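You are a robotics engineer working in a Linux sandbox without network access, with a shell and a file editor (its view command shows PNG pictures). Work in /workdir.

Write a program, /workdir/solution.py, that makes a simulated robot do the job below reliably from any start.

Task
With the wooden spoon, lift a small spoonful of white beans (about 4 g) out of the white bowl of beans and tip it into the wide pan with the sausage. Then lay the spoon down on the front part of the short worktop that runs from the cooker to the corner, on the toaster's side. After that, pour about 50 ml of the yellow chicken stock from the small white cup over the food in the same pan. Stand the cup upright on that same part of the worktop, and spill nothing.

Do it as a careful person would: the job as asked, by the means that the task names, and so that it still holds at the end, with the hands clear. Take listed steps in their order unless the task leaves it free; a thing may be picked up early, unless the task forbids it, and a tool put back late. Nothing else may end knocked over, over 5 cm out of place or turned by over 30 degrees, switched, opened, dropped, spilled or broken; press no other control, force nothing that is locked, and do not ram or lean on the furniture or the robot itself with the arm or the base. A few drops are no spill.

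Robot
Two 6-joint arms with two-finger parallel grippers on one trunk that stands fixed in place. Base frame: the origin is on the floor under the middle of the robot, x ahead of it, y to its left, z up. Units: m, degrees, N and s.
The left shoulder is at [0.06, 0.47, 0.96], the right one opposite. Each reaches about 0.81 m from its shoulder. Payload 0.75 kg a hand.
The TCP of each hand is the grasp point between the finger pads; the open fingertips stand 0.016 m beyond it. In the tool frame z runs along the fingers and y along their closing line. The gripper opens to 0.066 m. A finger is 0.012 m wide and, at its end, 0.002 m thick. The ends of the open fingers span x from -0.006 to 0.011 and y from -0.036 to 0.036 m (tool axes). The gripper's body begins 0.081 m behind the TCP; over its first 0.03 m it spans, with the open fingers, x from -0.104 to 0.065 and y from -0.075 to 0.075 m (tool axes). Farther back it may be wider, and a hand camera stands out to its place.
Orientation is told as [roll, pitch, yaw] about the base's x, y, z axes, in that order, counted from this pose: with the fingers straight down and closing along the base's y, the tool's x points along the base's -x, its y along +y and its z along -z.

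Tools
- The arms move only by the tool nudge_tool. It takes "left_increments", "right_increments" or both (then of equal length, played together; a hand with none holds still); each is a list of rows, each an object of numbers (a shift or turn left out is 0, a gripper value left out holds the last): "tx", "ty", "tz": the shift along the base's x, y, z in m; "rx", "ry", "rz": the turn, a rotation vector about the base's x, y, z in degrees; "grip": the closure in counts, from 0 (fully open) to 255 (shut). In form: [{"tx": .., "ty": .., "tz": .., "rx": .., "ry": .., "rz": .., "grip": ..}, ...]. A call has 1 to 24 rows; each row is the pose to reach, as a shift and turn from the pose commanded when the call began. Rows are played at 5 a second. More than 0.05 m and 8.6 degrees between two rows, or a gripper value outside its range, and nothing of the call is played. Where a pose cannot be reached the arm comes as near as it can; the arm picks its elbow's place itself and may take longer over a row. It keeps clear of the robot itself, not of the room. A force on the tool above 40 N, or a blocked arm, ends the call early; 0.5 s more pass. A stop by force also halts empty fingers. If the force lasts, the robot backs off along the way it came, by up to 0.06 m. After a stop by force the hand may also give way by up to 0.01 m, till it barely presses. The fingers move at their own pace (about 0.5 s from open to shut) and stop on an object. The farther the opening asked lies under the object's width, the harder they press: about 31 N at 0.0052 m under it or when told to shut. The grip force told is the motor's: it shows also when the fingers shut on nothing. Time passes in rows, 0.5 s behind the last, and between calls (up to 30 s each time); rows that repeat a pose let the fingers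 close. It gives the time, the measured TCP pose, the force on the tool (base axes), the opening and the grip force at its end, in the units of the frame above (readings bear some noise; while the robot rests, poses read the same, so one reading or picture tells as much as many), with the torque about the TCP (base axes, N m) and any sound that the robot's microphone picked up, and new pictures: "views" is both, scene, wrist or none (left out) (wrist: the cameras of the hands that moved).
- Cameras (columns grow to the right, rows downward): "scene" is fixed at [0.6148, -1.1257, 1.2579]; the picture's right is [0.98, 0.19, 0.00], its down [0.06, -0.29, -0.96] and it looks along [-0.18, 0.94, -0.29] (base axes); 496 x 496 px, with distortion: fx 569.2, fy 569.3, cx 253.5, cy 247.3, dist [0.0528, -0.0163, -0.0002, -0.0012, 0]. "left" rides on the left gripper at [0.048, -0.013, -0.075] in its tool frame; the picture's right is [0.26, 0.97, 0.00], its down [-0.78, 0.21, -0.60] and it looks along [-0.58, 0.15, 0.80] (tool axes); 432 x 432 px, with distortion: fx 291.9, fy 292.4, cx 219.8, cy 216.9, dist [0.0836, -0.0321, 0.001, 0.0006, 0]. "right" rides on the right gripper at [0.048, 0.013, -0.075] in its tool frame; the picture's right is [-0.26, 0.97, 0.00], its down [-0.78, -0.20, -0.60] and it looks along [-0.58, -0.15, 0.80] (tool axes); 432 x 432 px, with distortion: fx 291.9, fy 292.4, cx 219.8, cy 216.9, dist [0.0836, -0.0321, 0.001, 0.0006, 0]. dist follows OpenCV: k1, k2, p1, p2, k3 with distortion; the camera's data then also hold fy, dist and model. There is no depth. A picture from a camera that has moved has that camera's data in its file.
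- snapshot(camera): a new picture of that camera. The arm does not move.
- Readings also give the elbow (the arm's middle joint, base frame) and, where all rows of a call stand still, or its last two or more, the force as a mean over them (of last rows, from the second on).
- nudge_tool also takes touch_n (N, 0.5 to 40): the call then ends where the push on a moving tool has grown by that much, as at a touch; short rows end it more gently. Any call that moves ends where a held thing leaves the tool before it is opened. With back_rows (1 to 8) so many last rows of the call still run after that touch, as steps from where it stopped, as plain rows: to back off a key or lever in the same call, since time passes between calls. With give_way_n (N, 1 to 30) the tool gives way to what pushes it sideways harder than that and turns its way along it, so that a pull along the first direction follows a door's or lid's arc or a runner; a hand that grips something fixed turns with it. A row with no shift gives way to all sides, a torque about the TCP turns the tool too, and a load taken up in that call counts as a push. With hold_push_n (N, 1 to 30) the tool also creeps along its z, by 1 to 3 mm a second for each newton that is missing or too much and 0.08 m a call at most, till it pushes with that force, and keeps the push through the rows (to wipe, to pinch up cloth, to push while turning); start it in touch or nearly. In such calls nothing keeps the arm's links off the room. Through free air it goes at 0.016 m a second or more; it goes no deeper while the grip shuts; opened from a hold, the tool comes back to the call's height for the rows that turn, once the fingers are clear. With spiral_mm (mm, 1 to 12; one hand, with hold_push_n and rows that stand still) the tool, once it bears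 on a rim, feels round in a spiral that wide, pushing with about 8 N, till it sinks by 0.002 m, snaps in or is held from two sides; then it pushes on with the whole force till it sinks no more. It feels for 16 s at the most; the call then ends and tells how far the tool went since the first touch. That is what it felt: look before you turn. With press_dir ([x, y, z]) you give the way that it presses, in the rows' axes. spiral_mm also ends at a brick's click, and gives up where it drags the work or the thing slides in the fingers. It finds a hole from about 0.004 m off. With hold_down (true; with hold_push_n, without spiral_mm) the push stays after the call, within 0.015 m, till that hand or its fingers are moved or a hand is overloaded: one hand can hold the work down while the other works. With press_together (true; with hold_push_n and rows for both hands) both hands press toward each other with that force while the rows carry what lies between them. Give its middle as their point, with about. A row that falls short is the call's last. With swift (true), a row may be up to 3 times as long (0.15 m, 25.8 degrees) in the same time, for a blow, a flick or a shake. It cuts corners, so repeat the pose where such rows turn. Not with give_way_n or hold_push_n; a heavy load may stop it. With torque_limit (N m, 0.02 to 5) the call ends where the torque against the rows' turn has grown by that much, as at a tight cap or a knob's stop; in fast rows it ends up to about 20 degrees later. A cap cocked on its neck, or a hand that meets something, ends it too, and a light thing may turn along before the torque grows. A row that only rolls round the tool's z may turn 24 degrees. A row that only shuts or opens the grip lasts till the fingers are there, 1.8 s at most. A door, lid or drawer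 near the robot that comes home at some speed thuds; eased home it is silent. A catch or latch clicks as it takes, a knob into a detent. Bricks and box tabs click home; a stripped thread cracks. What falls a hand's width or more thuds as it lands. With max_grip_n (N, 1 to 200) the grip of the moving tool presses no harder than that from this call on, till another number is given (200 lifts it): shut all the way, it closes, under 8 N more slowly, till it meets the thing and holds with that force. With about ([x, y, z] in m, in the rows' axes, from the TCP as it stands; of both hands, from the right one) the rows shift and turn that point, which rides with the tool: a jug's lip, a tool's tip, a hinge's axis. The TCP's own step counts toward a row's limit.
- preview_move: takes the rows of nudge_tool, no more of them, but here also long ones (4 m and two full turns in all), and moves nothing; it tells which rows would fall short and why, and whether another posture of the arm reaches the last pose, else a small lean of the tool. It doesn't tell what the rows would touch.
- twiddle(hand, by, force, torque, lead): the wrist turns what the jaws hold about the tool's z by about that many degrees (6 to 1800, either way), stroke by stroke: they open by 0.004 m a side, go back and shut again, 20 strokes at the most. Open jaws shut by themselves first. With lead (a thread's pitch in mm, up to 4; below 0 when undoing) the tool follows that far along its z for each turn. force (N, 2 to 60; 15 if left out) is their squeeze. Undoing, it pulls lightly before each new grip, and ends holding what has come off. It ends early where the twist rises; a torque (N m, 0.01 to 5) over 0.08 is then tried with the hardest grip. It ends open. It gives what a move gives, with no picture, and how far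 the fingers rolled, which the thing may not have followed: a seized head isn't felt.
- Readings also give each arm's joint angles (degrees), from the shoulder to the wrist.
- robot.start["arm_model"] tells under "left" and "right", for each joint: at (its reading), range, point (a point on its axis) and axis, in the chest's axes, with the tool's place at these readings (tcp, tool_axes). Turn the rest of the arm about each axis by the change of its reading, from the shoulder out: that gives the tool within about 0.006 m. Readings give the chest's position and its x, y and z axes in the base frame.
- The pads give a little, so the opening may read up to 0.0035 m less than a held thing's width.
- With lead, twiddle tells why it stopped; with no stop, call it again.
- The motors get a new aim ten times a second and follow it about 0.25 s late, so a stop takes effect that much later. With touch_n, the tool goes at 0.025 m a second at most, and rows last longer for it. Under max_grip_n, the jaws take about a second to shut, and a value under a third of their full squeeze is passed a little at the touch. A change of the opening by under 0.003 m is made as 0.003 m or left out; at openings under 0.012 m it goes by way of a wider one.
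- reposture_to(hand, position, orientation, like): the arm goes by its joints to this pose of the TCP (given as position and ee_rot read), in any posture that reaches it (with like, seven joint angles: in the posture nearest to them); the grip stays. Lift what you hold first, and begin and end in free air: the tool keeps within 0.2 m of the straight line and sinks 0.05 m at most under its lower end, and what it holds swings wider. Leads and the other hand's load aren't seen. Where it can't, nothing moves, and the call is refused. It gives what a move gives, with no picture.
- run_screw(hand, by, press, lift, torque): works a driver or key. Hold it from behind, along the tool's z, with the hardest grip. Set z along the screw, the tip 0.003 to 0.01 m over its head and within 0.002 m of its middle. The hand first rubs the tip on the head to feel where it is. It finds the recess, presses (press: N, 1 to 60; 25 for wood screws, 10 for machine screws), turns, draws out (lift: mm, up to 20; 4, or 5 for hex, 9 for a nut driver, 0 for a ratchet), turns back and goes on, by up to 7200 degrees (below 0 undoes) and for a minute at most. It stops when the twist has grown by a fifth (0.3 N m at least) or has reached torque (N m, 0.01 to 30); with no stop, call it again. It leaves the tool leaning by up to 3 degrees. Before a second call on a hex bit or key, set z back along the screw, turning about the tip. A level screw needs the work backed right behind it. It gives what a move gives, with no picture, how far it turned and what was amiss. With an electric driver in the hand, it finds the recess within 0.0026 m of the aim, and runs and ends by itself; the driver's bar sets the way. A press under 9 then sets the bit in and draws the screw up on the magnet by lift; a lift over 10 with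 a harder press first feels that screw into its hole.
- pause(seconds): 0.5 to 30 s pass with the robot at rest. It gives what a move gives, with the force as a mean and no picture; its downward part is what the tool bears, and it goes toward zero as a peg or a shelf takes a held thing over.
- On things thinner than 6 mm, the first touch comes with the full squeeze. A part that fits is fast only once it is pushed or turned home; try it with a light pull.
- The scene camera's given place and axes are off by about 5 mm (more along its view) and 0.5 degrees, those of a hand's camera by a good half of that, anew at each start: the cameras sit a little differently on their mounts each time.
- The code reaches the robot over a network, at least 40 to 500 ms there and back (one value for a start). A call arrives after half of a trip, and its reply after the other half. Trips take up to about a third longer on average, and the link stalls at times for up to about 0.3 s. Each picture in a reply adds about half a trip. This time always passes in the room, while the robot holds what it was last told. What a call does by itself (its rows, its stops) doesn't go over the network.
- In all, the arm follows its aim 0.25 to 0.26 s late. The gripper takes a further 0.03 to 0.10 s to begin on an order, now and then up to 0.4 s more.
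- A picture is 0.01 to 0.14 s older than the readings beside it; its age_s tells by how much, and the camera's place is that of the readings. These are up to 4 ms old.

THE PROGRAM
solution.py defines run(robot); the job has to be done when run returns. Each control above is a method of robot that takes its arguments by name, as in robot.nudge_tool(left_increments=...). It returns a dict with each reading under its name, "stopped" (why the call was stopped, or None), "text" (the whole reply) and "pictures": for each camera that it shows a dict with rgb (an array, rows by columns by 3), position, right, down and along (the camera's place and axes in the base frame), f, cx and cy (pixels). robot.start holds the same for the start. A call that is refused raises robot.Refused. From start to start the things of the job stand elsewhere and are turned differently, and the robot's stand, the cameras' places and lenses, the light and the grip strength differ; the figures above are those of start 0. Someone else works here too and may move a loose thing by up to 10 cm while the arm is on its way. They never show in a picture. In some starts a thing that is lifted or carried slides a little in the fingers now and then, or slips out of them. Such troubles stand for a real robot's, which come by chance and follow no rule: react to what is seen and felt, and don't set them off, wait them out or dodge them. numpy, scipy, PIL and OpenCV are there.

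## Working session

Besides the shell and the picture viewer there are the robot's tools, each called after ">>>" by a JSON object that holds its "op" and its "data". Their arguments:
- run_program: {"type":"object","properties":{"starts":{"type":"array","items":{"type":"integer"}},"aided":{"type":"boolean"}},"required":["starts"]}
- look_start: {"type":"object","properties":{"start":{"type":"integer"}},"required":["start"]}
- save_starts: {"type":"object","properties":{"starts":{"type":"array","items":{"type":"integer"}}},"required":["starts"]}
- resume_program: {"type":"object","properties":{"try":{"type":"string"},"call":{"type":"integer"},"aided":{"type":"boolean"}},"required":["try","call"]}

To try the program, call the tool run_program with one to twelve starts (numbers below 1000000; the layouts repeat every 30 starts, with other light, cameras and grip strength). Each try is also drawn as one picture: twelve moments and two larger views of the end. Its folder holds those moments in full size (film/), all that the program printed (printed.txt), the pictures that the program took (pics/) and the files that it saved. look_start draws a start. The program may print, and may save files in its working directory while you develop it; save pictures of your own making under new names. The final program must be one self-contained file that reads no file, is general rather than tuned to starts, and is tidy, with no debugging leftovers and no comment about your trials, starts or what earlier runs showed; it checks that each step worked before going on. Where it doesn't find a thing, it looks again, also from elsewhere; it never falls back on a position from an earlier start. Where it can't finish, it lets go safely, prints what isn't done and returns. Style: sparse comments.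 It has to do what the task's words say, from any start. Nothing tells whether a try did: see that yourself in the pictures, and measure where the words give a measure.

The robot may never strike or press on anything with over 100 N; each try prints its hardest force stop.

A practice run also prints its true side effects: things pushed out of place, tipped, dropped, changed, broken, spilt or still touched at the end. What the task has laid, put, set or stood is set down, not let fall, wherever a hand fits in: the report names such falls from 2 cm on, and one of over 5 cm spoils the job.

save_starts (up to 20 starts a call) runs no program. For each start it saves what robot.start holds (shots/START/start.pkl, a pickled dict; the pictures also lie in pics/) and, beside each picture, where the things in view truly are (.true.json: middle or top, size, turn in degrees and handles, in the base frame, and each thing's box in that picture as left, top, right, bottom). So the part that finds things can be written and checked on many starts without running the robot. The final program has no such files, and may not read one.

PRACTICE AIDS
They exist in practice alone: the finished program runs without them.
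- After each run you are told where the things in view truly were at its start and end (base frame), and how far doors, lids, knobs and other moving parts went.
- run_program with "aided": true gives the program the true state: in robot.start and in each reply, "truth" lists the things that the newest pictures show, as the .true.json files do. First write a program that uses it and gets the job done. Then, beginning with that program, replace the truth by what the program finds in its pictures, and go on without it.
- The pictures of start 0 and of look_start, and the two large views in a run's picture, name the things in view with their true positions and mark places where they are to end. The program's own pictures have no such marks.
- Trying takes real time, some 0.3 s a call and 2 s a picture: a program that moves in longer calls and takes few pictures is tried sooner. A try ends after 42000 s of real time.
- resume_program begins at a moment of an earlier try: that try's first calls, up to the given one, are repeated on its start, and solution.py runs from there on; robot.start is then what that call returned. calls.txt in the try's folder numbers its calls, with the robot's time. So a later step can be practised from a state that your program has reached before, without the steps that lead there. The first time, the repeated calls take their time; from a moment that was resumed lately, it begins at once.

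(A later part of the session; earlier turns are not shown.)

```bash
cd /workdir && cat src/10_core.py src/20_find.py
```

```text
"""Spoon beans into the pan, pour stock over them, and put spoon and cup back on the worktop.

The right arm does the job. It first calibrates its joints on the worktop's speckle, so that
everything after is measured by the hand camera and planned in one consistent frame.
"""
from itertools import product

import cv2
import numpy as np
from scipy.ndimage import binary_fill_holes, map_coordinates
from scipy.optimize import brentq, least_squares
from scipy.spatial.transform import Rotation

X, Y, Z = np.eye(3)
DOWN = np.diag([-1.0, 1.0, -1.0])

SHOULDER = {'right': np.array([0.06, -0.47, 0.96]), 'left': np.array([0.06, 0.47, 0.96])}
UPPER_ARM, CRANK, FOREARM, HAND = 0.3059, 11.31, 0.3, 0.2
# Narrower than the joints' ranges: a stretched elbow reads false forces and a straight wrist flips.
JOINT_LOW = np.array([-172, -100, 48, -120, 16, -168.0])
JOINT_HIGH = np.array([172, 68, 170, 120, 122, 168.0])

TOP = 0.914


class Trouble(Exception):
    """A step did not work."""


class Lost(Trouble):
    """The held thing left the fingers."""


def unit(v):
    v = np.asarray(v, float)
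    return v / np.linalg.norm(v, axis=-1, keepdims=True)


def spin(rotvec):
    return cv2.Rodrigues(np.radians(np.asarray(rotvec, float)))[0]


def turn(axis, degrees):
    return spin(degrees * np.asarray(axis))


def rotvec(R):
    return Rotation.from_matrix(R).as_rotvec(degrees=True)


def level(heading):
    return np.array([np.cos(np.radians(heading)), np.sin(np.radians(heading)), 0.0])


def bearing(v):
    return np.degrees(np.arctan2(v[1], v[0]))


def apart(a, b):
    return np.linalg.norm((a - b)[..., :2], axis=-1)


def at_height(p, z):
    return np.array([p[0], p[1], z])


def aim(heading, lean=0.0, roll=0.0):
    """Tool axes with the camera facing the heading and the fingers leaning that way."""
    return turn(Z, heading) @ turn(X, roll) @ turn(Y, -lean) @ DOWN


def ring(centre, radius, n=72, axes=np.eye(3), ahead=0.0):
    t = np.arange(n) * 2 * np.pi / n + ahead
    return centre + radius * (np.outer(np.cos(t), axes[:, 0]) + np.outer(np.sin(t), axes[:, 1]))


# ---------------------------------------------------------------- kinematics

def forward(side, q):
    upper = turn(Z, q[0]) @ turn(Y, q[1])
    fore = upper @ turn(Y, q[2])
    R = fore @ Rotation.from_euler('ZYZ', q[3:], degrees=True).as_matrix()
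    return SHOULDER[side] + upper @ turn(Y, CRANK) @ Z * UPPER_ARM + fore @ Z * FOREARM + R @ Z * HAND, R


def inverse(side, p, R):
    w = p - R[:, 2] * HAND - SHOULDER[side]
    c = np.clip((w @ w - UPPER_ARM ** 2 - FOREARM ** 2) / (2 * UPPER_ARM * FOREARM), -1, 1)
    bend = np.arccos(c)
    rise = np.arctan2(np.hypot(w[0], w[1]), w[2]) - np.arctan2(FOREARM * np.sin(bend), UPPER_ARM + FOREARM * c)
    q = [bearing(w), np.degrees(rise) - CRANK, np.degrees(bend) + CRANK]
    M = (turn(Z, q[0]) @ turn(Y, q[1] + q[2])).T @ R
    return np.r_[q, np.degrees([np.arctan2(M[1, 2], M[0, 2]), np.arccos(np.clip(M[2, 2], -1, 1)),
                                np.arctan2(M[2, 1], -M[2, 0])])]


class Model:
    """How the hand and its camera truly lie against the motors' readings."""

    # joints 2 to 6 (degrees), camera tilt (degrees), tool shift and height of the stand (m)
    SPREAD = np.array([0.6, 0.8, 3.0, 1.2, 3.0, 0.3, 0.3, 0.004, 0.003, 0.005, 0.008])

    def __init__(self, side, x=np.zeros(11), camera_shift=np.zeros(3)):
        self.side, self.x, self.camera_shift = side, x, camera_shift
        self.offsets, self.camera_tilt = np.r_[0, x[:5]], spin([x[5], x[6], 0])
        self.tool_shift, self.lift = x[7:10], x[10] * Z

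    def true(self, p, R):
        p, R = forward(self.side, inverse(self.side, p, R) + self.offsets)
        return p + R @ self.tool_shift + self.lift, R

    def joints(self, p, R):
        return inverse(self.side, p - R @ self.tool_shift - self.lift, R) - self.offsets

    def reaches(self, *poses, spare=2.0):
        joints = (self.joints(*pose) for pose in poses)
        return all((q > JOINT_LOW + spare).all() and (q < JOINT_HIGH - spare).all() for q in joints)


def read_pose(reply, side):
    R = Rotation.from_euler('xyz', reply[side + '_ee_rot'], degrees=True).as_matrix() @ DOWN
    return np.array(reply[side + '_position'], float), R


# ---------------------------------------------------------------- pictures

class Picture:
    """A picture of a hand's camera, placed in the room by the model."""

    def __init__(self, reply, model):
        self.lens = lens = reply['pictures'][model.side]
        self.rgb = np.asarray(lens['rgb'], np.float32)
        self.read = p, R = read_pose(reply, model.side)
        self.width = reply[model.side + '_width']
        axes = Rotation.from_matrix(np.array([lens['right'], lens['down'], lens['along']]).T).as_matrix()
        self.mount = R.T @ (np.asarray(lens['position']) - p), R.T @ axes
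        self.place(model)

    def place(self, model, slip=np.zeros(6)):
        p, R = model.true(*self.read)
        self.hand = p, R = p + slip[:3], spin(slip[3:]) @ R
        self.eye = p + R @ (self.mount[0] + model.camera_shift)
        self.axes = R @ model.camera_tilt @ self.mount[1]

    def from_tool(self, points):
        return self.hand[0] + np.asarray(points) @ self.hand[1].T

    def to_tool(self, points):
        return (np.asarray(points) - self.hand[0]) @ self.hand[1]

    def project(self, points):
        v = (np.asarray(points) - self.eye) @ self.axes
        depth = np.maximum(v[..., 2], 1e-4)
        x, y = v[..., 0] / depth, v[..., 1] / depth
        k1, k2, p1, p2 = self.lens['dist'][:4]
        r2 = np.minimum(x * x + y * y, 2.0)
        g = 1 + k1 * r2 + k2 * r2 * r2
        u = self.lens['f'] * (x * g + 2 * p1 * x * y + p2 * (r2 + 2 * x * x)) + self.lens['cx']
        w = self.lens['fy'] * (y * g + p1 * (r2 + 2 * y * y) + 2 * p2 * x * y) + self.lens['cy']
        return np.clip(np.stack([u, w], -1), -5000, 5000)

    def rays(self, pixels):
        lens = self.lens
        K = np.array([[lens['f'], 0, lens['cx']], [0, lens['fy'], lens['cy']], [0, 0, 1.0]])
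        xy = cv2.undistortPoints(np.asarray(pixels, float).reshape(-1, 1, 2), K, np.asarray(lens['dist'], float))
        return np.c_[xy[:, 0], np.ones(len(xy))] @ self.axes.T

    def on_plane(self, pixels, z):
        rays = self.rays(pixels)
        return self.eye + rays * ((z - self.eye[2]) / np.minimum(rays[:, 2], -1e-3))[:, None]

    def sample(self, image, points):
        return cv2.remap(np.asarray(image, np.float32), self.project(points).astype(np.float32), None, cv2.INTER_LINEAR)

    def colours(self, tint, blur=0.8):
        """Brightness, redness and yellowness, the last two as log ratios against the worktop's tint."""
        r, g, b = np.moveaxis(cv2.GaussianBlur(self.rgb, (0, 0), blur) + 6, 2, 0)
        return (r + g + b) / 3 - 6, np.log(r / g) - tint[0], np.log(g / b) - tint[1]

    def tint(self):
        light, red, yellow = self.colours((0, 0))
        bright = light > 0.6 * np.percentile(light, 95)
        return np.array([np.median(red[bright]), np.median(yellow[bright])])


class Grid:
    """A level raster over the room; rows run along y and columns along x."""

    def __init__(self, x0, x1, y0, y1, step):
        self.origin, self.step = np.array([x0, y0]), step
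        self.xy = np.stack(np.meshgrid(np.arange(x0, x1, step), np.arange(y0, y1, step)), -1)

    def points(self, z):
        return np.dstack([self.xy, np.full(self.xy.shape[:2], z)])

    def place(self, cells, z):
        xy = self.origin + self.step * np.asarray(cells, float)
        return np.concatenate([xy, np.full(xy.shape[:-1] + (1,), z)], -1)


def shrink(mask, n):
    return cv2.erode(mask.astype(np.uint8), cv2.getStructuringElement(cv2.MORPH_ELLIPSE, (n, n))) > 0


def grow(mask, n):
    return cv2.dilate(mask.astype(np.uint8), cv2.getStructuringElement(cv2.MORPH_ELLIPSE, (n, n))) > 0


def blobs(mask, least):
    """Masks of the connected parts with at least so many cells, the largest first."""
    n, labels, stats, _ = cv2.connectedComponentsWithStats(mask.astype(np.uint8))
    order = sorted(range(1, n), key=lambda i: -stats[i, cv2.CC_STAT_AREA])
    return [labels == i for i in order if stats[i, cv2.CC_STAT_AREA] >= least]


def cells(mask):
    return np.argwhere(mask)[:, ::-1].astype(float)


def contrast(image, on, ahead, reach):
    """For rows of outline pixels: by how much the image is higher on the left of their way."""
    way = unit(ahead - on + 1e-9)
    inward = reach * np.stack([way[..., 1], -way[..., 0]], -1)
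    left, right = (cv2.remap(image, (on + side * inward).astype(np.float32), None, cv2.INTER_LINEAR,
                             borderValue=np.nan) for side in (1, -1))
    return np.nan_to_num(left - right)


def lattice(middle, spans, counts):
    return middle + np.stack(np.meshgrid(*map(np.linspace, np.negative(spans), spans, counts)), -1).reshape(-1, len(spans))


def fit_outline(image, outline, x, spread, reaches, least, usable=None, signed=True):
    """Adjust x till outline(x) lies on the image's edges.

    outline(x) gives pixels on the edge and pixels a little farther along it, with the higher values on the
    left of that way. Returns x and, for each point, whether an edge of at least that slope was met there.
    """
    start = x = np.asarray(x, float)
    for reach in reaches:
        on, ahead = outline(x)
        way = unit(ahead - on + 1e-9)
        normal = np.stack([way[:, 1], -way[:, 0]], 1)
        steps = np.arange(-reach, reach + 0.01, 0.25)
        probes = on[:, None] + steps[:, None] * normal[:, None]
        slope = 4 * np.gradient(map_coordinates(image, [probes[..., 1], probes[..., 0]], order=1, cval=np.nan), axis=1)
        slope = cv2.GaussianBlur(np.nan_to_num(slope), (7, 1), 1.5)
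        slope = slope if signed else np.abs(slope)
        best = (slope * (1 - 0.4 * (steps / reach) ** 2)).argmax(1)
        found = on + steps[best, None] * normal
        good = (slope[np.arange(len(on)), best] > least) & (best > 0) & (best < len(steps) - 1)
        if usable is not None:
            good &= map_coordinates(usable.astype(np.uint8), [found[:, 1], found[:, 0]], order=0) > 0

        def misses(v):
            return ((outline(v)[0] - found) * normal).sum(1)

        x = least_squares(lambda v: np.r_[misses(v)[good], 0.5 * (v - start) / spread], x, x_scale=spread,
                          loss='soft_l1' if reach > 5 else 'cauchy', f_scale=max(0.5, reach / 8)).x
    return x, good & (np.abs(misses(x)) < 1.2)


# ---------------------------------------------------------------- calibration

WORKTOP = Grid(0.22, 0.78, -0.85, -0.05, 0.00125)
PATCH = 13


def stone(picture, tint):
    light, red, yellow = picture.colours(tint, 1.0)
    return shrink(grow((light > 45) & (np.abs(red) < 0.08) & (np.abs(yellow) < 0.12), 5), 9)


def speckle(picture, tint):
    """The worktop's texture as seen from straight above, and where it is visible."""
    points = WORKTOP.points(TOP)
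    sight = points - picture.eye
    near = (sight ** 2).sum(2) / np.abs(sight[..., 2]) < 0.9
    seen = ((picture.sample(stone(picture, tint), points) > 0.99) & near).astype(np.float32)
    texture = picture.sample(np.log(picture.rgb.mean(2) + 6), points)
    texture -= cv2.GaussianBlur(texture * seen, (0, 0), 6) / (cv2.GaussianBlur(seen, (0, 0), 6) + 1e-6)
    return cv2.GaussianBlur(texture * seen, (0, 0), 0.9) * seen, seen


def match_speckle(a, b, reach):
    """Cells of two speckle maps that show the same spot."""
    size, edge = 2 * PATCH + 1, PATCH + reach
    both = (cv2.blur(a[1], (size, size)) > 0.85) & (cv2.blur(b[1], (size, size)) > (0.85 if reach < 10 else 0.3))
    pairs = []
    for row in range(edge, both.shape[0] - edge, 11):
        for col in range(edge, both.shape[1] - edge, 11):
            if not both[row, col]:
                continue
            score = cv2.matchTemplate(b[0][row - edge:row + edge + 1, col - edge:col + edge + 1],
                                      a[0][row - PATCH:row + PATCH + 1, col - PATCH:col + PATCH + 1],
                                      cv2.TM_CCOEFF_NORMED)
            _, peak, _, (i, j) = cv2.minMaxLoc(score)
            if peak > 0.55 and 0 < i < 2 * reach and 0 < j < 2 * reach:
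                fine = [0.5 * (lo - hi) / (lo - 2 * peak + hi - 1e-9) for lo, hi in
                        ((score[j, i - 1], score[j, i + 1]), (score[j - 1, i], score[j + 1, i]))]
                pairs.append((col, row, col + i - reach + fine[0], row + j - reach + fine[1]))
    pairs = np.array(pairs, float).reshape(-1, 4)
    if len(pairs) < 14:
        return pairs[:0]
    _, agree = cv2.findHomography(pairs[:, :2], pairs[:, 2:], cv2.RANSAC, 1.5 if reach > 10 else 0.7)
    return pairs[agree[:, 0] > 0] if agree is not None and agree.sum() >= 14 else pairs[:0]


def calibrate_joints(pictures, tint, model):
    """Fit the model so that all pictures agree on the worktop; also tells how many pictures took part."""
    spread = np.r_[Model.SPREAD, np.tile([0.0004] * 3 + [0.08] * 3, len(pictures))]
    x = np.r_[model.x, np.zeros(6 * len(pictures))] / spread

    def place_all(v):
        placed = Model(model.side, (v * spread)[:11], model.camera_shift)
        for picture, slip in zip(pictures, (v * spread)[11:].reshape(-1, 6)):
            picture.place(placed, slip)
        return placed

    for reach in (36, 8, 4):
        place_all(x)
        maps = [speckle(picture, tint) for picture in pictures]
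        links = []
        for i in range(len(pictures)):
            for j in range(max(0, i - 2) if reach > 10 else 0, i):
                pairs = match_speckle(maps[i], maps[j], reach)
                if len(pairs):
                    pairs = pairs[::len(pairs) // 40 + 1]
                    links.append([(k, (WORKTOP.place(c, TOP) - pictures[k].eye) @ pictures[k].axes)
                                  for k, c in ((i, pairs[:, :2]), (j, pairs[:, 2:]))])
        if not links:
            return model, 0

        def spots(k, rays):
            rays = rays @ pictures[k].axes.T
            return pictures[k].eye[:2] + rays[:, :2] * (TOP - pictures[k].eye[2]) / rays[:, 2:]

        def misfit(v):
            place_all(v)
            gaps = np.concatenate([(spots(*a) - spots(*b)).ravel() for a, b in links]) / 0.0004
            return np.r_[gaps / (1 + gaps ** 2 / 4) ** 0.25, v]

        x = least_squares(misfit, x, max_nfev=12).x
    return place_all(x), len({k for link in links for k, _ in link})


def calibrate_fingers(pictures, model):
    """Find the camera's place against the open fingertips, which stay dark in every picture."""
    picture = pictures[-1]
    image = np.mean([np.minimum(p.rgb.mean(2), 100) for p in pictures], 0)
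    image = cv2.GaussianBlur(image.astype(np.float32), (0, 0), 0.8)
    half = picture.width / 2 - 0.0005
    corners = np.array([[0.011, half + 0.0125, 0.005], [0.011, half, 0.016], [0.001, half, 0.016],
                        [-0.0048, half, -0.010]])
    t = np.linspace(0.15, 0.85, 10)[:, None]
    sides = [(a, b) for c in (corners[::-1], corners * [1, -1, 1]) for a, b in zip(c, c[1:])]
    on, ahead = (np.vstack([a + (b - a) * (t + d) for a, b in sides]) for d in (0, 0.01))

    def outline(shift):
        return picture.project(picture.from_tool(on - shift)), picture.project(picture.from_tool(ahead - shift))

    shift, good = fit_outline(image, outline, np.zeros(3), np.full(3, 0.004), (22, 10, 4, 3), 3.0)
    note('fingers', np.round(shift * 1000, 1), good.mean())  #D
    if good.mean() < 0.5:
        return model
    x = model.x.copy()
    x[7:10] -= shift
    return Model(model.side, x, model.camera_shift + shift)


# ---------------------------------------------------------------- finding things

SPOON_LENGTH, HEAD_LENGTH, HEAD_WIDTH = 0.326, 0.075, 0.0516
HANDLE_HEIGHT, HEAD_HEIGHT = 0.007, 0.011
CUP_RADIUS, CUP_HEIGHT = 0.0248, 0.072
BOWL_RADIUS, BOWL_HEIGHT = 0.074, 0.072
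CUP_SHAPE = ((CUP_RADIUS, 0.071), (0.024, 0.008), (0.021, 0.001))
BOWL_SHAPE = ((BOWL_RADIUS, 0.071), (0.071, 0.052), (0.065, 0.034), (0.053, 0.016))

COUNTER = Grid(0.2, 0.76, -0.8, -0.04, 0.001)
HOB = Grid(0.25, 0.85, -0.2, 0.4, 0.003)


def wood(picture, tint):
    light, red, yellow = picture.colours(tint)
    return (light > 30) & (red > 0.1) & (red < 0.42) & (yellow > 0.06) & (yellow < 0.65)


def stock(picture, tint):
    light, red, yellow = picture.colours(tint)
    return (light > 35) & (yellow > 0.6) & (yellow > 2.8 * red)


def find_edges(pictures, tint):
    """The worktop's front edge (x) and its edge at the cooker (y), or None."""
    seen = np.max([picture.sample(stone(picture, tint), COUNTER.points(TOP)) for picture in pictures], 0) > 0.9
    for top in blobs(shrink(seen, 21), 20000)[:1]:
        x, y = COUNTER.xy[top].T
        front = np.percentile(x[(y > -0.55) & (y < -0.25)], 0.5) - 0.013
        return front, np.percentile(y[x < front + 0.2], 99.5) + 0.013
    return None


def find_spoon(picture, tint):
    """The middle of the spoon's head and the level way from handle to head, on the worktop or the bowl, or None."""
    for rest in (TOP, TOP + BOWL_HEIGHT):
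        z = rest + HANDLE_HEIGHT
        for blob in blobs(picture.sample(wood(picture, tint), COUNTER.points(z)) > 0.5, 3000)[:4]:
            head = blobs(grow(shrink(binary_fill_holes(blob), 27), 27), 2300)
            if not head or head[0].sum() > 4000:
                continue
            handle = cells(blob & ~grow(head[0], 15))
            if len(handle) < 600:
                continue
            *way, x, y = cv2.fitLine(handle.astype(np.float32), cv2.DIST_HUBER, 0, 0.01, 0.01).ravel()
            straight = np.abs((handle - [x, y]) @ [way[1], -way[0]]) < 10
            anchor, way = COUNTER.place([x, y], z), np.r_[way, 0.0]
            middle = picture.on_plane(picture.project(COUNTER.place(cells(head[0]).mean(0), z)), rest + HEAD_HEIGHT)[0]
            way *= np.sign((middle - anchor) @ way)
            if straight.sum() > 600 and abs((middle - anchor) @ np.cross(Z, way)) < 0.008:
                return at_height(anchor + way * ((middle - anchor) @ way), rest + HEAD_HEIGHT), way
    return None


def silhouette(picture, foot, shape):
    """The points that outline an upright round thing, counted from its foot, and points just ahead of them."""
    on = np.vstack([ring(Z * h, r) for r, h in shape])
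    hull = on[cv2.convexHull(picture.project(foot + on).astype(np.float32), returnPoints=False)[::-1, 0]]
    hull = np.vstack([hull, hull[:1]])
    run = np.r_[0, np.cumsum(np.linalg.norm(np.diff(picture.project(foot + hull), axis=0), axis=1))]
    along = np.linspace(0, run[-1], 90, endpoint=False)
    return [np.stack([np.interp(along + d, run, c) for c in hull.T], 1) for d in (0, 0.5)]


def fit_china(picture, guess, shape, search):
    """Where a white round thing stands near the guess, and the share of its outline that was seen."""
    image = np.log(cv2.GaussianBlur(picture.rgb[..., 2], (0, 0), 0.7) + 10)
    lit = shrink(picture.rgb.mean(2) > 0.3 * np.percentile(picture.rgb.mean(2), 90), 3)
    foot = at_height(guess, TOP)
    on, ahead = silhouette(picture, foot, shape)
    places = Grid(-search, search, -search, search, 0.0015).points(0).reshape(-1, 1, 3) + foot
    edges = contrast(image, picture.project(places + on), picture.project(places + ahead), 1.5)
    foot = places[np.clip(edges, -0.1, 0.3).mean(1).argmax(), 0]
    on, ahead = silhouette(picture, foot, shape)

    def outline(v):
        return [picture.project(at_height(v, TOP) + points * [v[2], v[2], 1]) for points in (on, ahead)]

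    v, good = fit_outline(image, outline, [*foot[:2], 1], np.array([0.01, 0.01, 0.005]), (4, 3), 0.04, lit)
    return at_height(v, TOP), good.mean()


def find_cup(picture, tint):
    """The middle of the cup's foot, or None."""
    mask = picture.sample(stock(picture, tint), COUNTER.points(TOP + 0.05)) > 0.5
    fits = [fit_china(picture, COUNTER.place(cells(blob).mean(0), TOP), CUP_SHAPE, 0.03)
            for blob in blobs(shrink(mask, 5), 60)[:3]]
    foot, seen = max(fits, key=lambda fit: fit[1], default=(None, 0))
    return foot if seen > 0.5 else None


def find_bowl(picture, tint, least=0.45):
    """The middle of the bowl's foot, or None."""
    light, red, yellow = picture.colours(tint, 1.5)
    points = COUNTER.points(TOP + BOWL_HEIGHT - 0.01)[::3, ::3]
    bright = light > 0.55 * np.percentile(light, 95)
    china = picture.sample(bright & (yellow < -0.07), points)
    beans = picture.sample(bright & (yellow > 0.04) & (yellow < 0.35) & (red > -0.02) & (red < 0.12), points)
    radius = 0.003 * np.hypot(*np.mgrid[-26:27, -26:27])
    wall, middle = ((radius > 0.06) & (radius < 0.075)).astype(np.float32), (radius < 0.035).astype(np.float32)
    score = (cv2.filter2D(china, -1, wall / wall.sum(), borderType=cv2.BORDER_CONSTANT)
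             * (0.3 + cv2.filter2D(beans, -1, middle / middle.sum(), borderType=cv2.BORDER_CONSTANT)))
    foot, seen = fit_china(picture, points.reshape(-1, 3)[score.argmax()], BOWL_SHAPE, 0.03)
    return foot if seen > least and score.max() > least / 3 else None


def find_food(picture, tint):
    """The middle of the sausage in the pan, or None."""
    light, red, yellow = picture.colours(tint, 1.0)
    meat = (light > 45) & (red > 0.13) & (red < 0.55) & (yellow < 0.2)
    mask = picture.sample(meat, HOB.points(TOP + 0.03)) > 0.5
    for blob in blobs(shrink(grow(mask, 9), 13), 1500)[:1]:
        (x, y), radius = cv2.minEnclosingCircle(cells(blob).astype(np.float32))
        if 0.09 < radius * HOB.step < 0.16:
            return HOB.place([x, y], TOP + 0.03)
    return None


def food_shift(before, now, pan):
    """How far the food has clearly moved between two pictures from one place."""
    views = [picture.sample(picture.rgb[..., 0], pan + Grid(-r, r, -r, r, 0.002).points(0))
             for picture, r in ((now, 0.2), (before, 0.09))]
    score = cv2.matchTemplate(*(v - cv2.GaussianBlur(v, (0, 0), 5) for v in views), cv2.TM_CCORR_NORMED)
    _, best, _, cell = cv2.minMaxLoc(score)
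    note('food', round(best, 2), round(score[50:61, 50:61].max(), 2), np.array(cell) - 55)  #D
    return np.r_[np.array(cell) - 55, 0] * 0.002 * (best > max(0.3, 1.3 * score[50:61, 50:61].max()))


def bean_level(pictures, bowl):
    """The height at which two views of the beans agree best."""
    disc = Grid(-0.04, 0.04, -0.04, 0.04, 0.0008)
    inside = np.linalg.norm(disc.xy, axis=2) < 0.04
    heights = np.arange(TOP + 0.015, TOP + BOWL_HEIGHT, 0.001)
    logs = [np.log(cv2.GaussianBlur(picture.rgb.mean(2), (0, 0), 0.8) + 6) for picture in pictures]
    scores = []
    for z in heights:
        views = [picture.sample(image, disc.points(z) + at_height(bowl, 0)) for picture, image in zip(pictures, logs)]
        scores.append(np.corrcoef([(v - cv2.GaussianBlur(v, (0, 0), 10))[inside] for v in views])[0, 1])
    note('bean level', heights[np.argmax(scores)], np.max(scores))  #D
    return heights[np.argmax(scores)] if np.max(scores) > 0.3 else None
```

```bash
cd /workdir && cat src/22_held.py src/23_count.py src/24_cup.py src/26_room.py src/30_arm.py
```

```text
# ---------------------------------------------------------------- the spoon in the hand

PAD = 0.004
HANDLE_SHAPE = (-0.29, -0.23, -0.17, -0.12, -0.08, -0.04), (0.005, 0.0056, 0.006, 0.0055, 0.005, 0.0046)


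def head_rim(t):
    """Points on the rim of the spoon's head, in the spoon's frame."""
    return np.stack([HEAD_LENGTH / 2 * np.cos(t), HEAD_WIDTH / 2 * np.sin(t) * (1 + 0.115 * np.cos(t)), 0 * t + 0.0035], -1)


def seat_depth(opening):
    """The fingers close in toward their tips, so the opening tells how deep the handle lies."""
    return 0.010 - (0.0092 - opening) / 0.26


def seat_pose(seat):
    """The spoon's pose in the tool frame, from its lever, its place on the pads, and its lean, yaw and roll."""
    seat = np.asarray(seat, float)
    R = DOWN @ Rotation.from_euler('YZX', seat[..., 3:], degrees=True).as_matrix()
    return np.stack([0 * seat[..., 0] + PAD, seat[..., 1], seat[..., 2]], -1) + R[..., 0] * seat[..., :1], R


def held_outline(picture, seats):
    """For each seat: pixels on the spoon's edge, pixels just ahead of them, and which the fingers leave in view."""
    origin, R = seat_pose(seats)
    eye = np.einsum('ni,nij->nj', picture.to_tool(picture.eye) - origin, R)
    along = np.linspace(0.06, -0.06, 40) - seats[:, :1]
    side = unit(np.cross(eye, X))[:, None] * np.interp(along, *HANDLE_SHAPE)[..., None]
    t = np.radians(np.linspace(-150, 150, 50))
    axis, rims = along[..., None] * X, [np.broadcast_to(head_rim(t + d), (len(seats), 50, 3)) for d in (0, 0.01)]
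    on = np.concatenate([axis + side, axis - side, rims[0]], 1)
    ahead = np.concatenate([axis + side - 1e-4 * X, axis - side + 1e-4 * X, rims[1]], 1)
    on, ahead = (np.einsum('nij,nkj->nki', R, points) + origin[:, None] for points in (on, ahead))
    eye = picture.to_tool(picture.eye)
    past = eye + (on - eye) * ((eye[0] - 0.014) / np.maximum(eye[0] - on[..., :1], 1e-3))
    gap = picture.width / 2 + 0.125 * (0.016 - past[..., 2])
    seen = (on[..., 0] > 0.016) | ((on[..., 0] < -0.014) & (past[..., 1] < gap - 0.0008) & (on[..., 1] < 0.002))
    return picture.project(picture.from_tool(on)), picture.project(picture.from_tool(ahead)), seen


def fit_seat(picture, tint, guess):
    """How the spoon sits in the fingers, and the share of its outline that was seen."""
    r, g, _ = np.moveaxis(cv2.GaussianBlur(picture.rgb, (0, 0), 0.8), 2, 0)
    image = (r - np.exp(tint[0]) * g) / (cv2.GaussianBlur(g, (0, 0), 6) + 25)
    seat = np.r_[guess[0], -0.0005, seat_depth(picture.width) - 0.002, 15, 0, guess[5]]
    for reach, spans, counts in ((4, (0.024, 0, 0.004, 24, 0, 0), (9, 1, 3, 33, 1, 1)),
                                 (2, (0.005, 0.0006, 0.002, 2.5, 0.3, 0), (5, 3, 3, 7, 3, 1))):
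        seats = lattice(seat, spans, counts)
        on, ahead, seen = held_outline(picture, seats)
        score = (np.clip(contrast(image, on, ahead, reach), -0.1, 0.12) * seen).sum(1)
        seat = seats[(score - 120 * np.abs(seats[:, 0] - guess[0]) - 0.01 * np.abs(seats[:, 3] - guess[3])).argmax()]
    seen = held_outline(picture, seat[None])[2][0]
    seat, good = fit_outline(image, lambda v: [part[0, seen] for part in held_outline(picture, v[None])[:2]], seat,
                             np.array([0.001, 0.0003, 0.002, 3, 0.3, 0.5]), (4, 3), 0.012)
    return seat, good.mean()


DISH = Grid(-0.044, 0.044, -0.032, 0.032, 0.0005)
BEAN_AREA = 1.15e-4


def find_dish(picture, head, axes):
    """The spoon's head as seen from straight above, or None."""
    r, _, b = np.moveaxis(cv2.GaussianBlur(picture.rgb, (0, 0), 0.8), 2, 0)
    image = (r - b) / np.percentile(r - b, 99)
    t = np.radians(np.linspace(-160, 160, 60))

    def outline(v):
        return [picture.project(v[..., None, :3] + head_rim(t + d) @ axes.T @ turn(Z, -v.flat[3])) for d in (0, 0.01)]

    places = lattice(np.r_[head, 0], (0.06, 0.06, 0.015, 0), (41, 41, 3, 1))
    place = places[np.clip(contrast(image, *outline(places), 4), -0.1, 0.3).sum(1).argmax()]
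    place, good = fit_outline(image, outline, place, np.array([0.004, 0.004, 0.01, 4]), (6, 4, 3), 0.03)
    note('dish', np.round(place - np.r_[head, 0], 3), good.mean())  #D
    if good.mean() < 0.45:
        return None
    return picture.sample(picture.rgb, place[:3] + DISH.points(0.0035) @ (turn(Z, place[3]) @ axes).T)


def count_beans(dish):
    """The number of beans on the spoon's head, reckoned both by their bright middles and by their area."""
    x, y = np.moveaxis(DISH.xy / [HEAD_LENGTH / 2, HEAD_WIDTH / 2], 2, 0)
    out = np.hypot(x, y / (1 + 0.115 * x))
    r, _, b = np.moveaxis(cv2.GaussianBlur(dish, (0, 0), 1.5) + 6, 2, 0)
    pale = np.log(b / r)
    pale -= np.percentile(pale[out < 0.9], 30)
    beans = grow(shrink((pale > 0.25) & (b > 1.1 * np.percentile(b[out < 0.9], 30)) & (out < 1.0) & (x > -0.8), 7), 7)
    bumps = (cv2.GaussianBlur(np.log(b), (0, 0), 4) - cv2.GaussianBlur(np.log(b), (0, 0), 9) > 0.24) & (out < 0.92)
    beans = np.any([np.zeros_like(beans)] + [blob for blob in blobs(beans, 160) if bumps[blob].any()], 0)
    relief = b * beans / np.percentile(b[beans], 90) if beans.any() else 0 * b
    relief = cv2.GaussianBlur(relief, (0, 0), 5) - cv2.GaussianBlur(relief, (0, 0), 9)
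    middles = (relief >= cv2.dilate(relief, cv2.getStructuringElement(cv2.MORPH_ELLIPSE, (19, 19)))) & (relief > 0.04) & beans
    note('beans', middles.sum(), round(beans.sum() * DISH.step ** 2 / BEAN_AREA, 1))  #D
    count_beans.masks = beans, middles  #D
    return (middles.sum() + beans.sum() * DISH.step ** 2 / BEAN_AREA) / 2


# ---------------------------------------------------------------- the cup

BORE, DEPTH = 0.0217, 0.067


def headroom(picture, tint, foot):
    """How far the stock stands under the rim of the standing cup, or None."""
    rim = foot + Z * (CUP_HEIGHT - 0.0005)
    yellow = picture.sample(stock(picture, tint), disc := rim + Grid(-0.02, 0.02, -0.02, 0.02, 0.0007).points(0))
    inside, sight = np.linalg.norm(disc - rim, axis=2) < 0.02, disc - picture.eye
    depths = np.arange(0.004, DEPTH, 0.001)
    wet = [np.linalg.norm((disc - rim - sight * d / sight[..., 2:])[..., :2], axis=2) < BORE for d in depths]
    depth = depths[np.argmin([np.abs(w - yellow)[inside].sum() for w in wet])]
    away = (rim - picture.eye) * [1, 1, 0] / (picture.eye[2] - rim[2])
    reach = np.arccos(np.clip(np.linalg.norm(away) * depth / (2 * BORE), 0, 0.97)) * np.linspace(-0.8, 0.8, 30)

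    def outline(v):
        t = np.radians(bearing(away)) + np.r_[reach, reach + np.pi]
        middles = at_height(v, rim[2]) - np.outer(np.repeat([v[2], 0], 30), Z)
        return [picture.project(middles + BORE * np.c_[np.cos(t - d), np.sin(t - d), 0 * t]) for d in (0, 0.01)]

    blue = cv2.GaussianBlur(picture.rgb[..., 2], (0, 0), 0.6)
    v, good = fit_outline(blue, outline, [*rim[:2], depth], np.array([0.002, 0.002, 0.005]), (4, 3), 4.0)
    note('headroom', depth, v, good.mean())  #D
    return v[2] if good.mean() > 0.6 else None


def headroom_after(tilt):
    """How far under the rim the stock stands again after the cup was tilted so far."""
    u = np.linspace(-1, 1, 201)
    return np.average(np.minimum(BORE * (1 - u) * np.tan(np.radians(tilt)), DEPTH), weights=np.sqrt(1 - u * u))


def millilitres(drop):
    return 1e6 * np.pi * BORE ** 2 * drop


GRIP_HEIGHT, GRIP_POINT = 0.03, np.array([PAD, 0, -0.016])


def hold_pose(hold):
    """The cup's foot and axes in the tool frame, from its shift on the pads, the hand's lean and its roll."""
    hold = np.asarray(hold, float)
    R = DOWN @ Rotation.from_euler('YX', hold[..., 3:] * [1, -1], degrees=True).as_matrix()
    return GRIP_POINT + np.einsum('...ij,...j->...i', R, hold[..., :3] - Z * GRIP_HEIGHT), R


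def cup_outline(picture, holds):
    """For each hold: pixels on the cup's sides, rim and foot, and pixels just ahead of them."""
    foot, R = hold_pose(holds)
    eye = np.einsum('ni,nij->nj', picture.to_tool(picture.eye) - foot, R)
    s = np.linspace(-0.9, 0.9, 20) + np.array([[0], [0.01]])
    side, one = np.interp(s, (-1, 1), (0.008, 0.071)), np.ones_like(s)
    height = np.hstack([side, 0.0715 * one, side, 0.004 * one])[:, None]
    angle = (np.arctan2(eye[:, 1:2], eye[:, :1])
             + np.hstack([one, s, -one, s])[:, None] * np.arccos(CUP_RADIUS / np.hypot(eye[:, :1], eye[:, 1:2])))
    radius = np.interp(height, (0.004, 0.008, 0.07), (0.0228, 0.024, CUP_RADIUS))
    points = np.stack([radius * np.cos(angle), radius * np.sin(angle), height + 0 * angle], -1)
    return picture.project(picture.from_tool(np.einsum('nij,anpj->anpi', R, points) + foot[:, None]))


def fit_hold(picture, guess, standing=False):
    """How the cup sits in the fingers, and the share of its outline that was seen."""
    hold = np.r_[guess[0], 0, guess[2] if standing else -0.017, guess[3], 0]
    coarse = ((0.01, 0.007, 0.005, 0, 0), (11, 15, 11, 1, 1)) if standing else ((0.012, 0, 0.024, 16, 0), (13, 1, 33, 13, 1))
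    for blur, spans, counts in ((2.5, *coarse), (1.2, (0.002, 0.0008, 0.001, 3, 1.5), (7, 5, 5, 7, 5))):
        image = np.log(cv2.GaussianBlur(picture.rgb[..., 1:].mean(2), (0, 0), blur) + 15)
        holds = lattice(hold, spans, counts)
        hold = holds[np.minimum(np.abs(contrast(image, *cup_outline(picture, holds), 1.6 * blur)), 0.25).sum(1).argmax()]
    hold, good = fit_outline(image, lambda v: cup_outline(picture, v[None])[:, 0], hold,
                             np.array([0.002, 0.001, 0.002, 3, 1.5]), (4, 3), 0.012, signed=False)
    return hold, good.mean()


# ---------------------------------------------------------------- keeping clear

PAN_RADIUS, PAN_RIM, FOOD_TOP = 0.157, 0.99, 0.944


def box(xs, ys, zs):
    return np.stack(np.meshgrid(xs, ys, zs), -1).reshape(-1, 3)


BODY = np.vstack([box((-0.027, 0.027), np.linspace(-0.077, 0.077, 9), (-0.081, -0.111)),
                  box((-0.11, -0.06), (-0.025, 0.025), (-0.1, -0.155)),
                  box((0.035, 0.067), (-0.005, 0.033), (-0.07, -0.11)),
                  box((-0.03, 0.03), (-0.03, 0.03), np.linspace(-0.13, -0.23, 5))])


def hand_shape(opening):
    """Points that wrap the hand, in the tool frame."""
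    return np.vstack([BODY] + [box((-0.006 - 0.15 * back, 0.011 + 0.1 * back),
                                   np.array([-1, 1]) * (opening / 2 + 0.003 + 0.3 * back), 0.016 - back)
                               for back in np.linspace(0, 0.09, 7)])


def placed(pose, points):
    return pose[0] + points @ pose[1].T


class Room:
    """The worktop's edges, and where things were last seen."""

    def __init__(self, front, side):
        self.front, self.side = front, side
        self.bowl = self.cup = self.spoon = self.pan = None

    def on_front(self, p):
        return 0.03 < p[0] - self.front < 0.3 and 0.03 < self.side - p[1] < 0.48

    def solids(self, points):
        """For each thing: its name, how far the points lie beside it, and its height."""
        x, y, _ = points.T
        yield 'back', np.maximum(self.front + 0.275 - x, y - self.side + 0.04), 1.11
        yield 'robot', apart(points, SHOULDER['right']) - 0.07, 1.3
        if self.bowl is not None:
            yield 'bowl', apart(points, self.bowl) - BOWL_RADIUS, TOP + BOWL_HEIGHT
        if self.cup is not None:
            yield 'cup', apart(points, self.cup) - CUP_RADIUS, TOP + CUP_HEIGHT
        if self.spoon is not None:
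            head, way = self.spoon
            along = np.clip((points - head) @ way, HEAD_LENGTH / 2 - SPOON_LENGTH, 0.012)
            half = np.where(along > -0.02, HEAD_WIDTH / 2, 0.007)
            yield 'spoon', apart(points, head + along[:, None] * way) - half, head[2] + 0.004
        if self.pan is not None:
            r = apart(points, self.pan)
            sector = 0.82 * np.abs(y - self.pan[1]) - 0.57 * np.abs(x - self.pan[0])
            yield 'pan', r - PAN_RADIUS, FOOD_TOP
            yield 'pan', np.abs(r - PAN_RADIUS + 0.003) - 0.008, PAN_RIM
            yield 'pan', np.max([PAN_RADIUS - r, r - 0.47, sector], 0), np.interp(r, (0.16, 0.3), (0.995, 1.02))

    def sunk(self, points, margin, skip=()):
        """How far the points have to rise to stay the margin clear of all things but those named."""
        return max((height + margin - points[:, 2])[beside < margin].max(initial=-1.0)
                   for name, beside, height in self.solids(points) if name not in skip)


# ---------------------------------------------------------------- moving

OPEN, SHUT = 0, 255
FRICTION = np.array([0.15, 0.85, 0.45, 0.2, 0.2, 0.1])


def counts_for(opening):
    return round(SHUT * (1 - opening / 0.066))


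def between(a, b, step=0.03, degrees=6.0):
    """Poses on the straight way from a to b, without a."""
    shift, w = b[0] - a[0], rotvec(b[1] @ a[1].T)
    n = int(np.ceil(max(1, np.linalg.norm(shift) / step, np.linalg.norm(w) / degrees)))
    return [(a[0] + shift * k / n, spin(w * k / n) @ a[1]) for k in range(1, n + 1)]


def raised(pose, by):
    return pose[0] + Z * by, pose[1]


def backed(pose, by):
    return pose[0] - pose[1][:, 2] * by, pose[1]


class Arm:
    """An arm, moved in true poses."""

    def __init__(self, robot, side):
        self.robot, self.side, self.reply, self.model = robot, side, robot.start, Model(side)
        self.lead, self.trim = np.zeros(6), np.zeros(6)
        self.home, self.holds = self.read, None
        self.start_anew()

    def start_anew(self):
        self.order = self.read
        self.aimed = inverse(self.side, *self.order)

    @property
    def read(self):
        return read_pose(self.reply, self.side)

    @property
    def pose(self):
        return self.model.true(*self.read)

    @property
    def goal(self):
        return self.model.true(*forward(self.side, self.aimed))

    @property
    def width(self):
        return self.reply[self.side + '_width']

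    def follow(self, poses, grip=None, free=True):
        """Play the poses as rows, leading the joints by their friction and sag."""
        if not self.model.reaches(*poses, spare=-4):
            raise Trouble('a pose is out of reach')
        orders, last = [], self.order
        for pose in poses:
            q = self.model.joints(*pose)
            self.lead = np.clip(self.lead + 2 * (q - self.aimed), -FRICTION, FRICTION)
            self.aimed = q
            orders += between(last, forward(self.side, q + self.lead + self.trim), 0.048, 8.4)
            last = orders[-1]
        for first in range(0, len(orders), 24):
            part = orders[first:first + 24]
            rows = [dict(zip(('tx', 'ty', 'tz', 'rx', 'ry', 'rz'),
                             np.r_[p - self.order[0], rotvec(R @ self.order[1].T)].tolist())) for p, R in part]
            if grip is not None:
                rows[0]['grip'] = grip
            self.reply = self.robot.nudge_tool(**{self.side + '_increments': rows})
            self.order = part[-1]
            log('move', self.reply, side=self.side, aimed=self.aimed, order=self.order, x=self.model.x, shift=self.model.camera_shift)  #D
            stopped = self.reply['stopped'] or ('out of reach' in self.reply['text'] and 'the arm fell short')
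            if stopped:
                note('stopped:', self.reply['stopped'], [s for s in self.reply['text'].split('\n') if 'reach' in s])  #D
                self.start_anew()
                raise (Lost if 'left the tool' in stopped else Trouble)(stopped)
        if free:
            self.trim = np.clip(self.trim + 0.7 * (self.aimed - inverse(self.side, *self.read)), -3, 3)
        note('   err', np.round((self.pose[0] - self.goal[0]) * 1000, 1), np.round(rotvec(self.pose[1] @ self.goal[1].T), 1), self.reply[self.side + '_wrist_force'], self.width)  #D

    def go(self, *poses, step=0.03, degrees=6.0, **options):
        """Move through the poses in straight lines."""
        poses = [self.goal, *poses]
        self.follow([p for a, b in zip(poses, poses[1:]) for p in between(a, b, step, degrees)], **options)

    def swing(self, pose, **options):
        """Move to the pose joint by joint, well above everything."""
        start, end = self.aimed, self.model.joints(*pose)
        if np.allclose(start, end, atol=0.3) and not options:
            return
        n = max(len(between(self.goal, pose, 0.036, 7.0)), int(np.abs(end - start).max() / 7))
        self.follow([self.model.true(*forward(self.side, q)) for q in np.linspace(start, end, n + 1)[1:]], **options)

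    def carry(self, pose, clear, pace=1.0):
        """Move a load smoothly round the shoulder to the pose, in as low a bow as leaves each pose clear."""
        start, base = self.goal, SHOULDER[self.side]
        a, b = (backed(end, HAND)[0] - base for end in (start, pose))
        sweep, reach = bearing(b) - bearing(a), max(np.linalg.norm(a), np.linalg.norm(b), 0.555)
        b, short = turn(Z, -sweep) @ b, rotvec(turn(Z, -sweep) @ pose[1] @ start[1].T)
        turns = [short, short - 360 * unit(short)] if np.linalg.norm(short) > 150 else [short]
        for bow, tuck, lag, w in product(np.arange(0, 0.13, 0.02), (0, 0.04, 0.08, 0.12), (1, 0.5, 2), turns):
            span = apart(start[0], pose[0]) + abs(start[0] - pose[0])[2] + 2 * bow + tuck
            poses, n = [], int(max(span / 0.02, np.linalg.norm(w) / 4 * max(lag, 1 / lag)) / pace)
            for s in 0.5 - 0.5 * np.cos(np.linspace(0, np.pi, n + 4)[1:]):
                wrist = a + (b - a) * s + (Z * bow - level(bearing(a)) * tuck) * np.sin(np.pi * s)
                wrist[:2] *= min(1, np.sqrt(max(reach ** 2 - wrist[2] ** 2, 0.01)) / np.hypot(*wrist[:2]))
                R = turn(Z, sweep * s) @ spin(w * s ** lag) @ start[1]
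                poses.append(backed((base + turn(Z, sweep * s) @ wrist, R), -HAND))
            if self.model.reaches(*poses, spare=-2) and all(map(clear, poses)):
                return self.follow(poses)
        raise Trouble('there is no free way to carry the load')

    def rise(self):
        """Go straight up, over the things on the worktop."""
        p, R = self.goal
        self.go((at_height(p, max(p[2], TOP + 0.13)), R), step=0.02)

    def go_home(self):
        self.swing(self.model.true(*self.home))

    def settle(self, within=0.001, tries=4):
        """Trim the order till the readings show the hand at its goal."""
        for _ in range(tries):
            (p, R), goal = self.pose, self.goal
            if np.linalg.norm(p - goal[0]) < within and np.linalg.norm(rotvec(R @ goal[1].T)) < 600 * within:
                break
            self.follow([goal])

    def set_grip(self, counts):
        self.follow([self.goal] * 3, grip=counts, free=False)
        return self.width

    def sight(self, distance, ahead):
        """The point in the tool frame that the camera shows so far off, so far ahead of the fingers' way."""
        eye = np.array([0.05, 0.013 if self.side == 'right' else -0.013, -0.073])
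        return eye + unit([-ahead, -7.7 * eye[1], 1]) * distance

    def gaze(self, target, heading, distance, lean=0, ahead=0.45):
        """The steepest pose in reach that shows the target, by default between the open fingertips."""
        for R in (aim(heading, lean + more) for more in range(0, 75, 3)):
            pose = target - R @ self.sight(distance, ahead), R
            if self.model.reaches(pose):
                return pose
        raise Trouble('no view of the place is in reach')

    def look(self):
        shot = self.robot.snapshot(camera=self.side)
        log('look', {**self.reply, **shot}, side=self.side, x=self.model.x, shift=self.model.camera_shift)  #D
        return Picture({**self.reply, 'pictures': shot['pictures']}, self.model)
```

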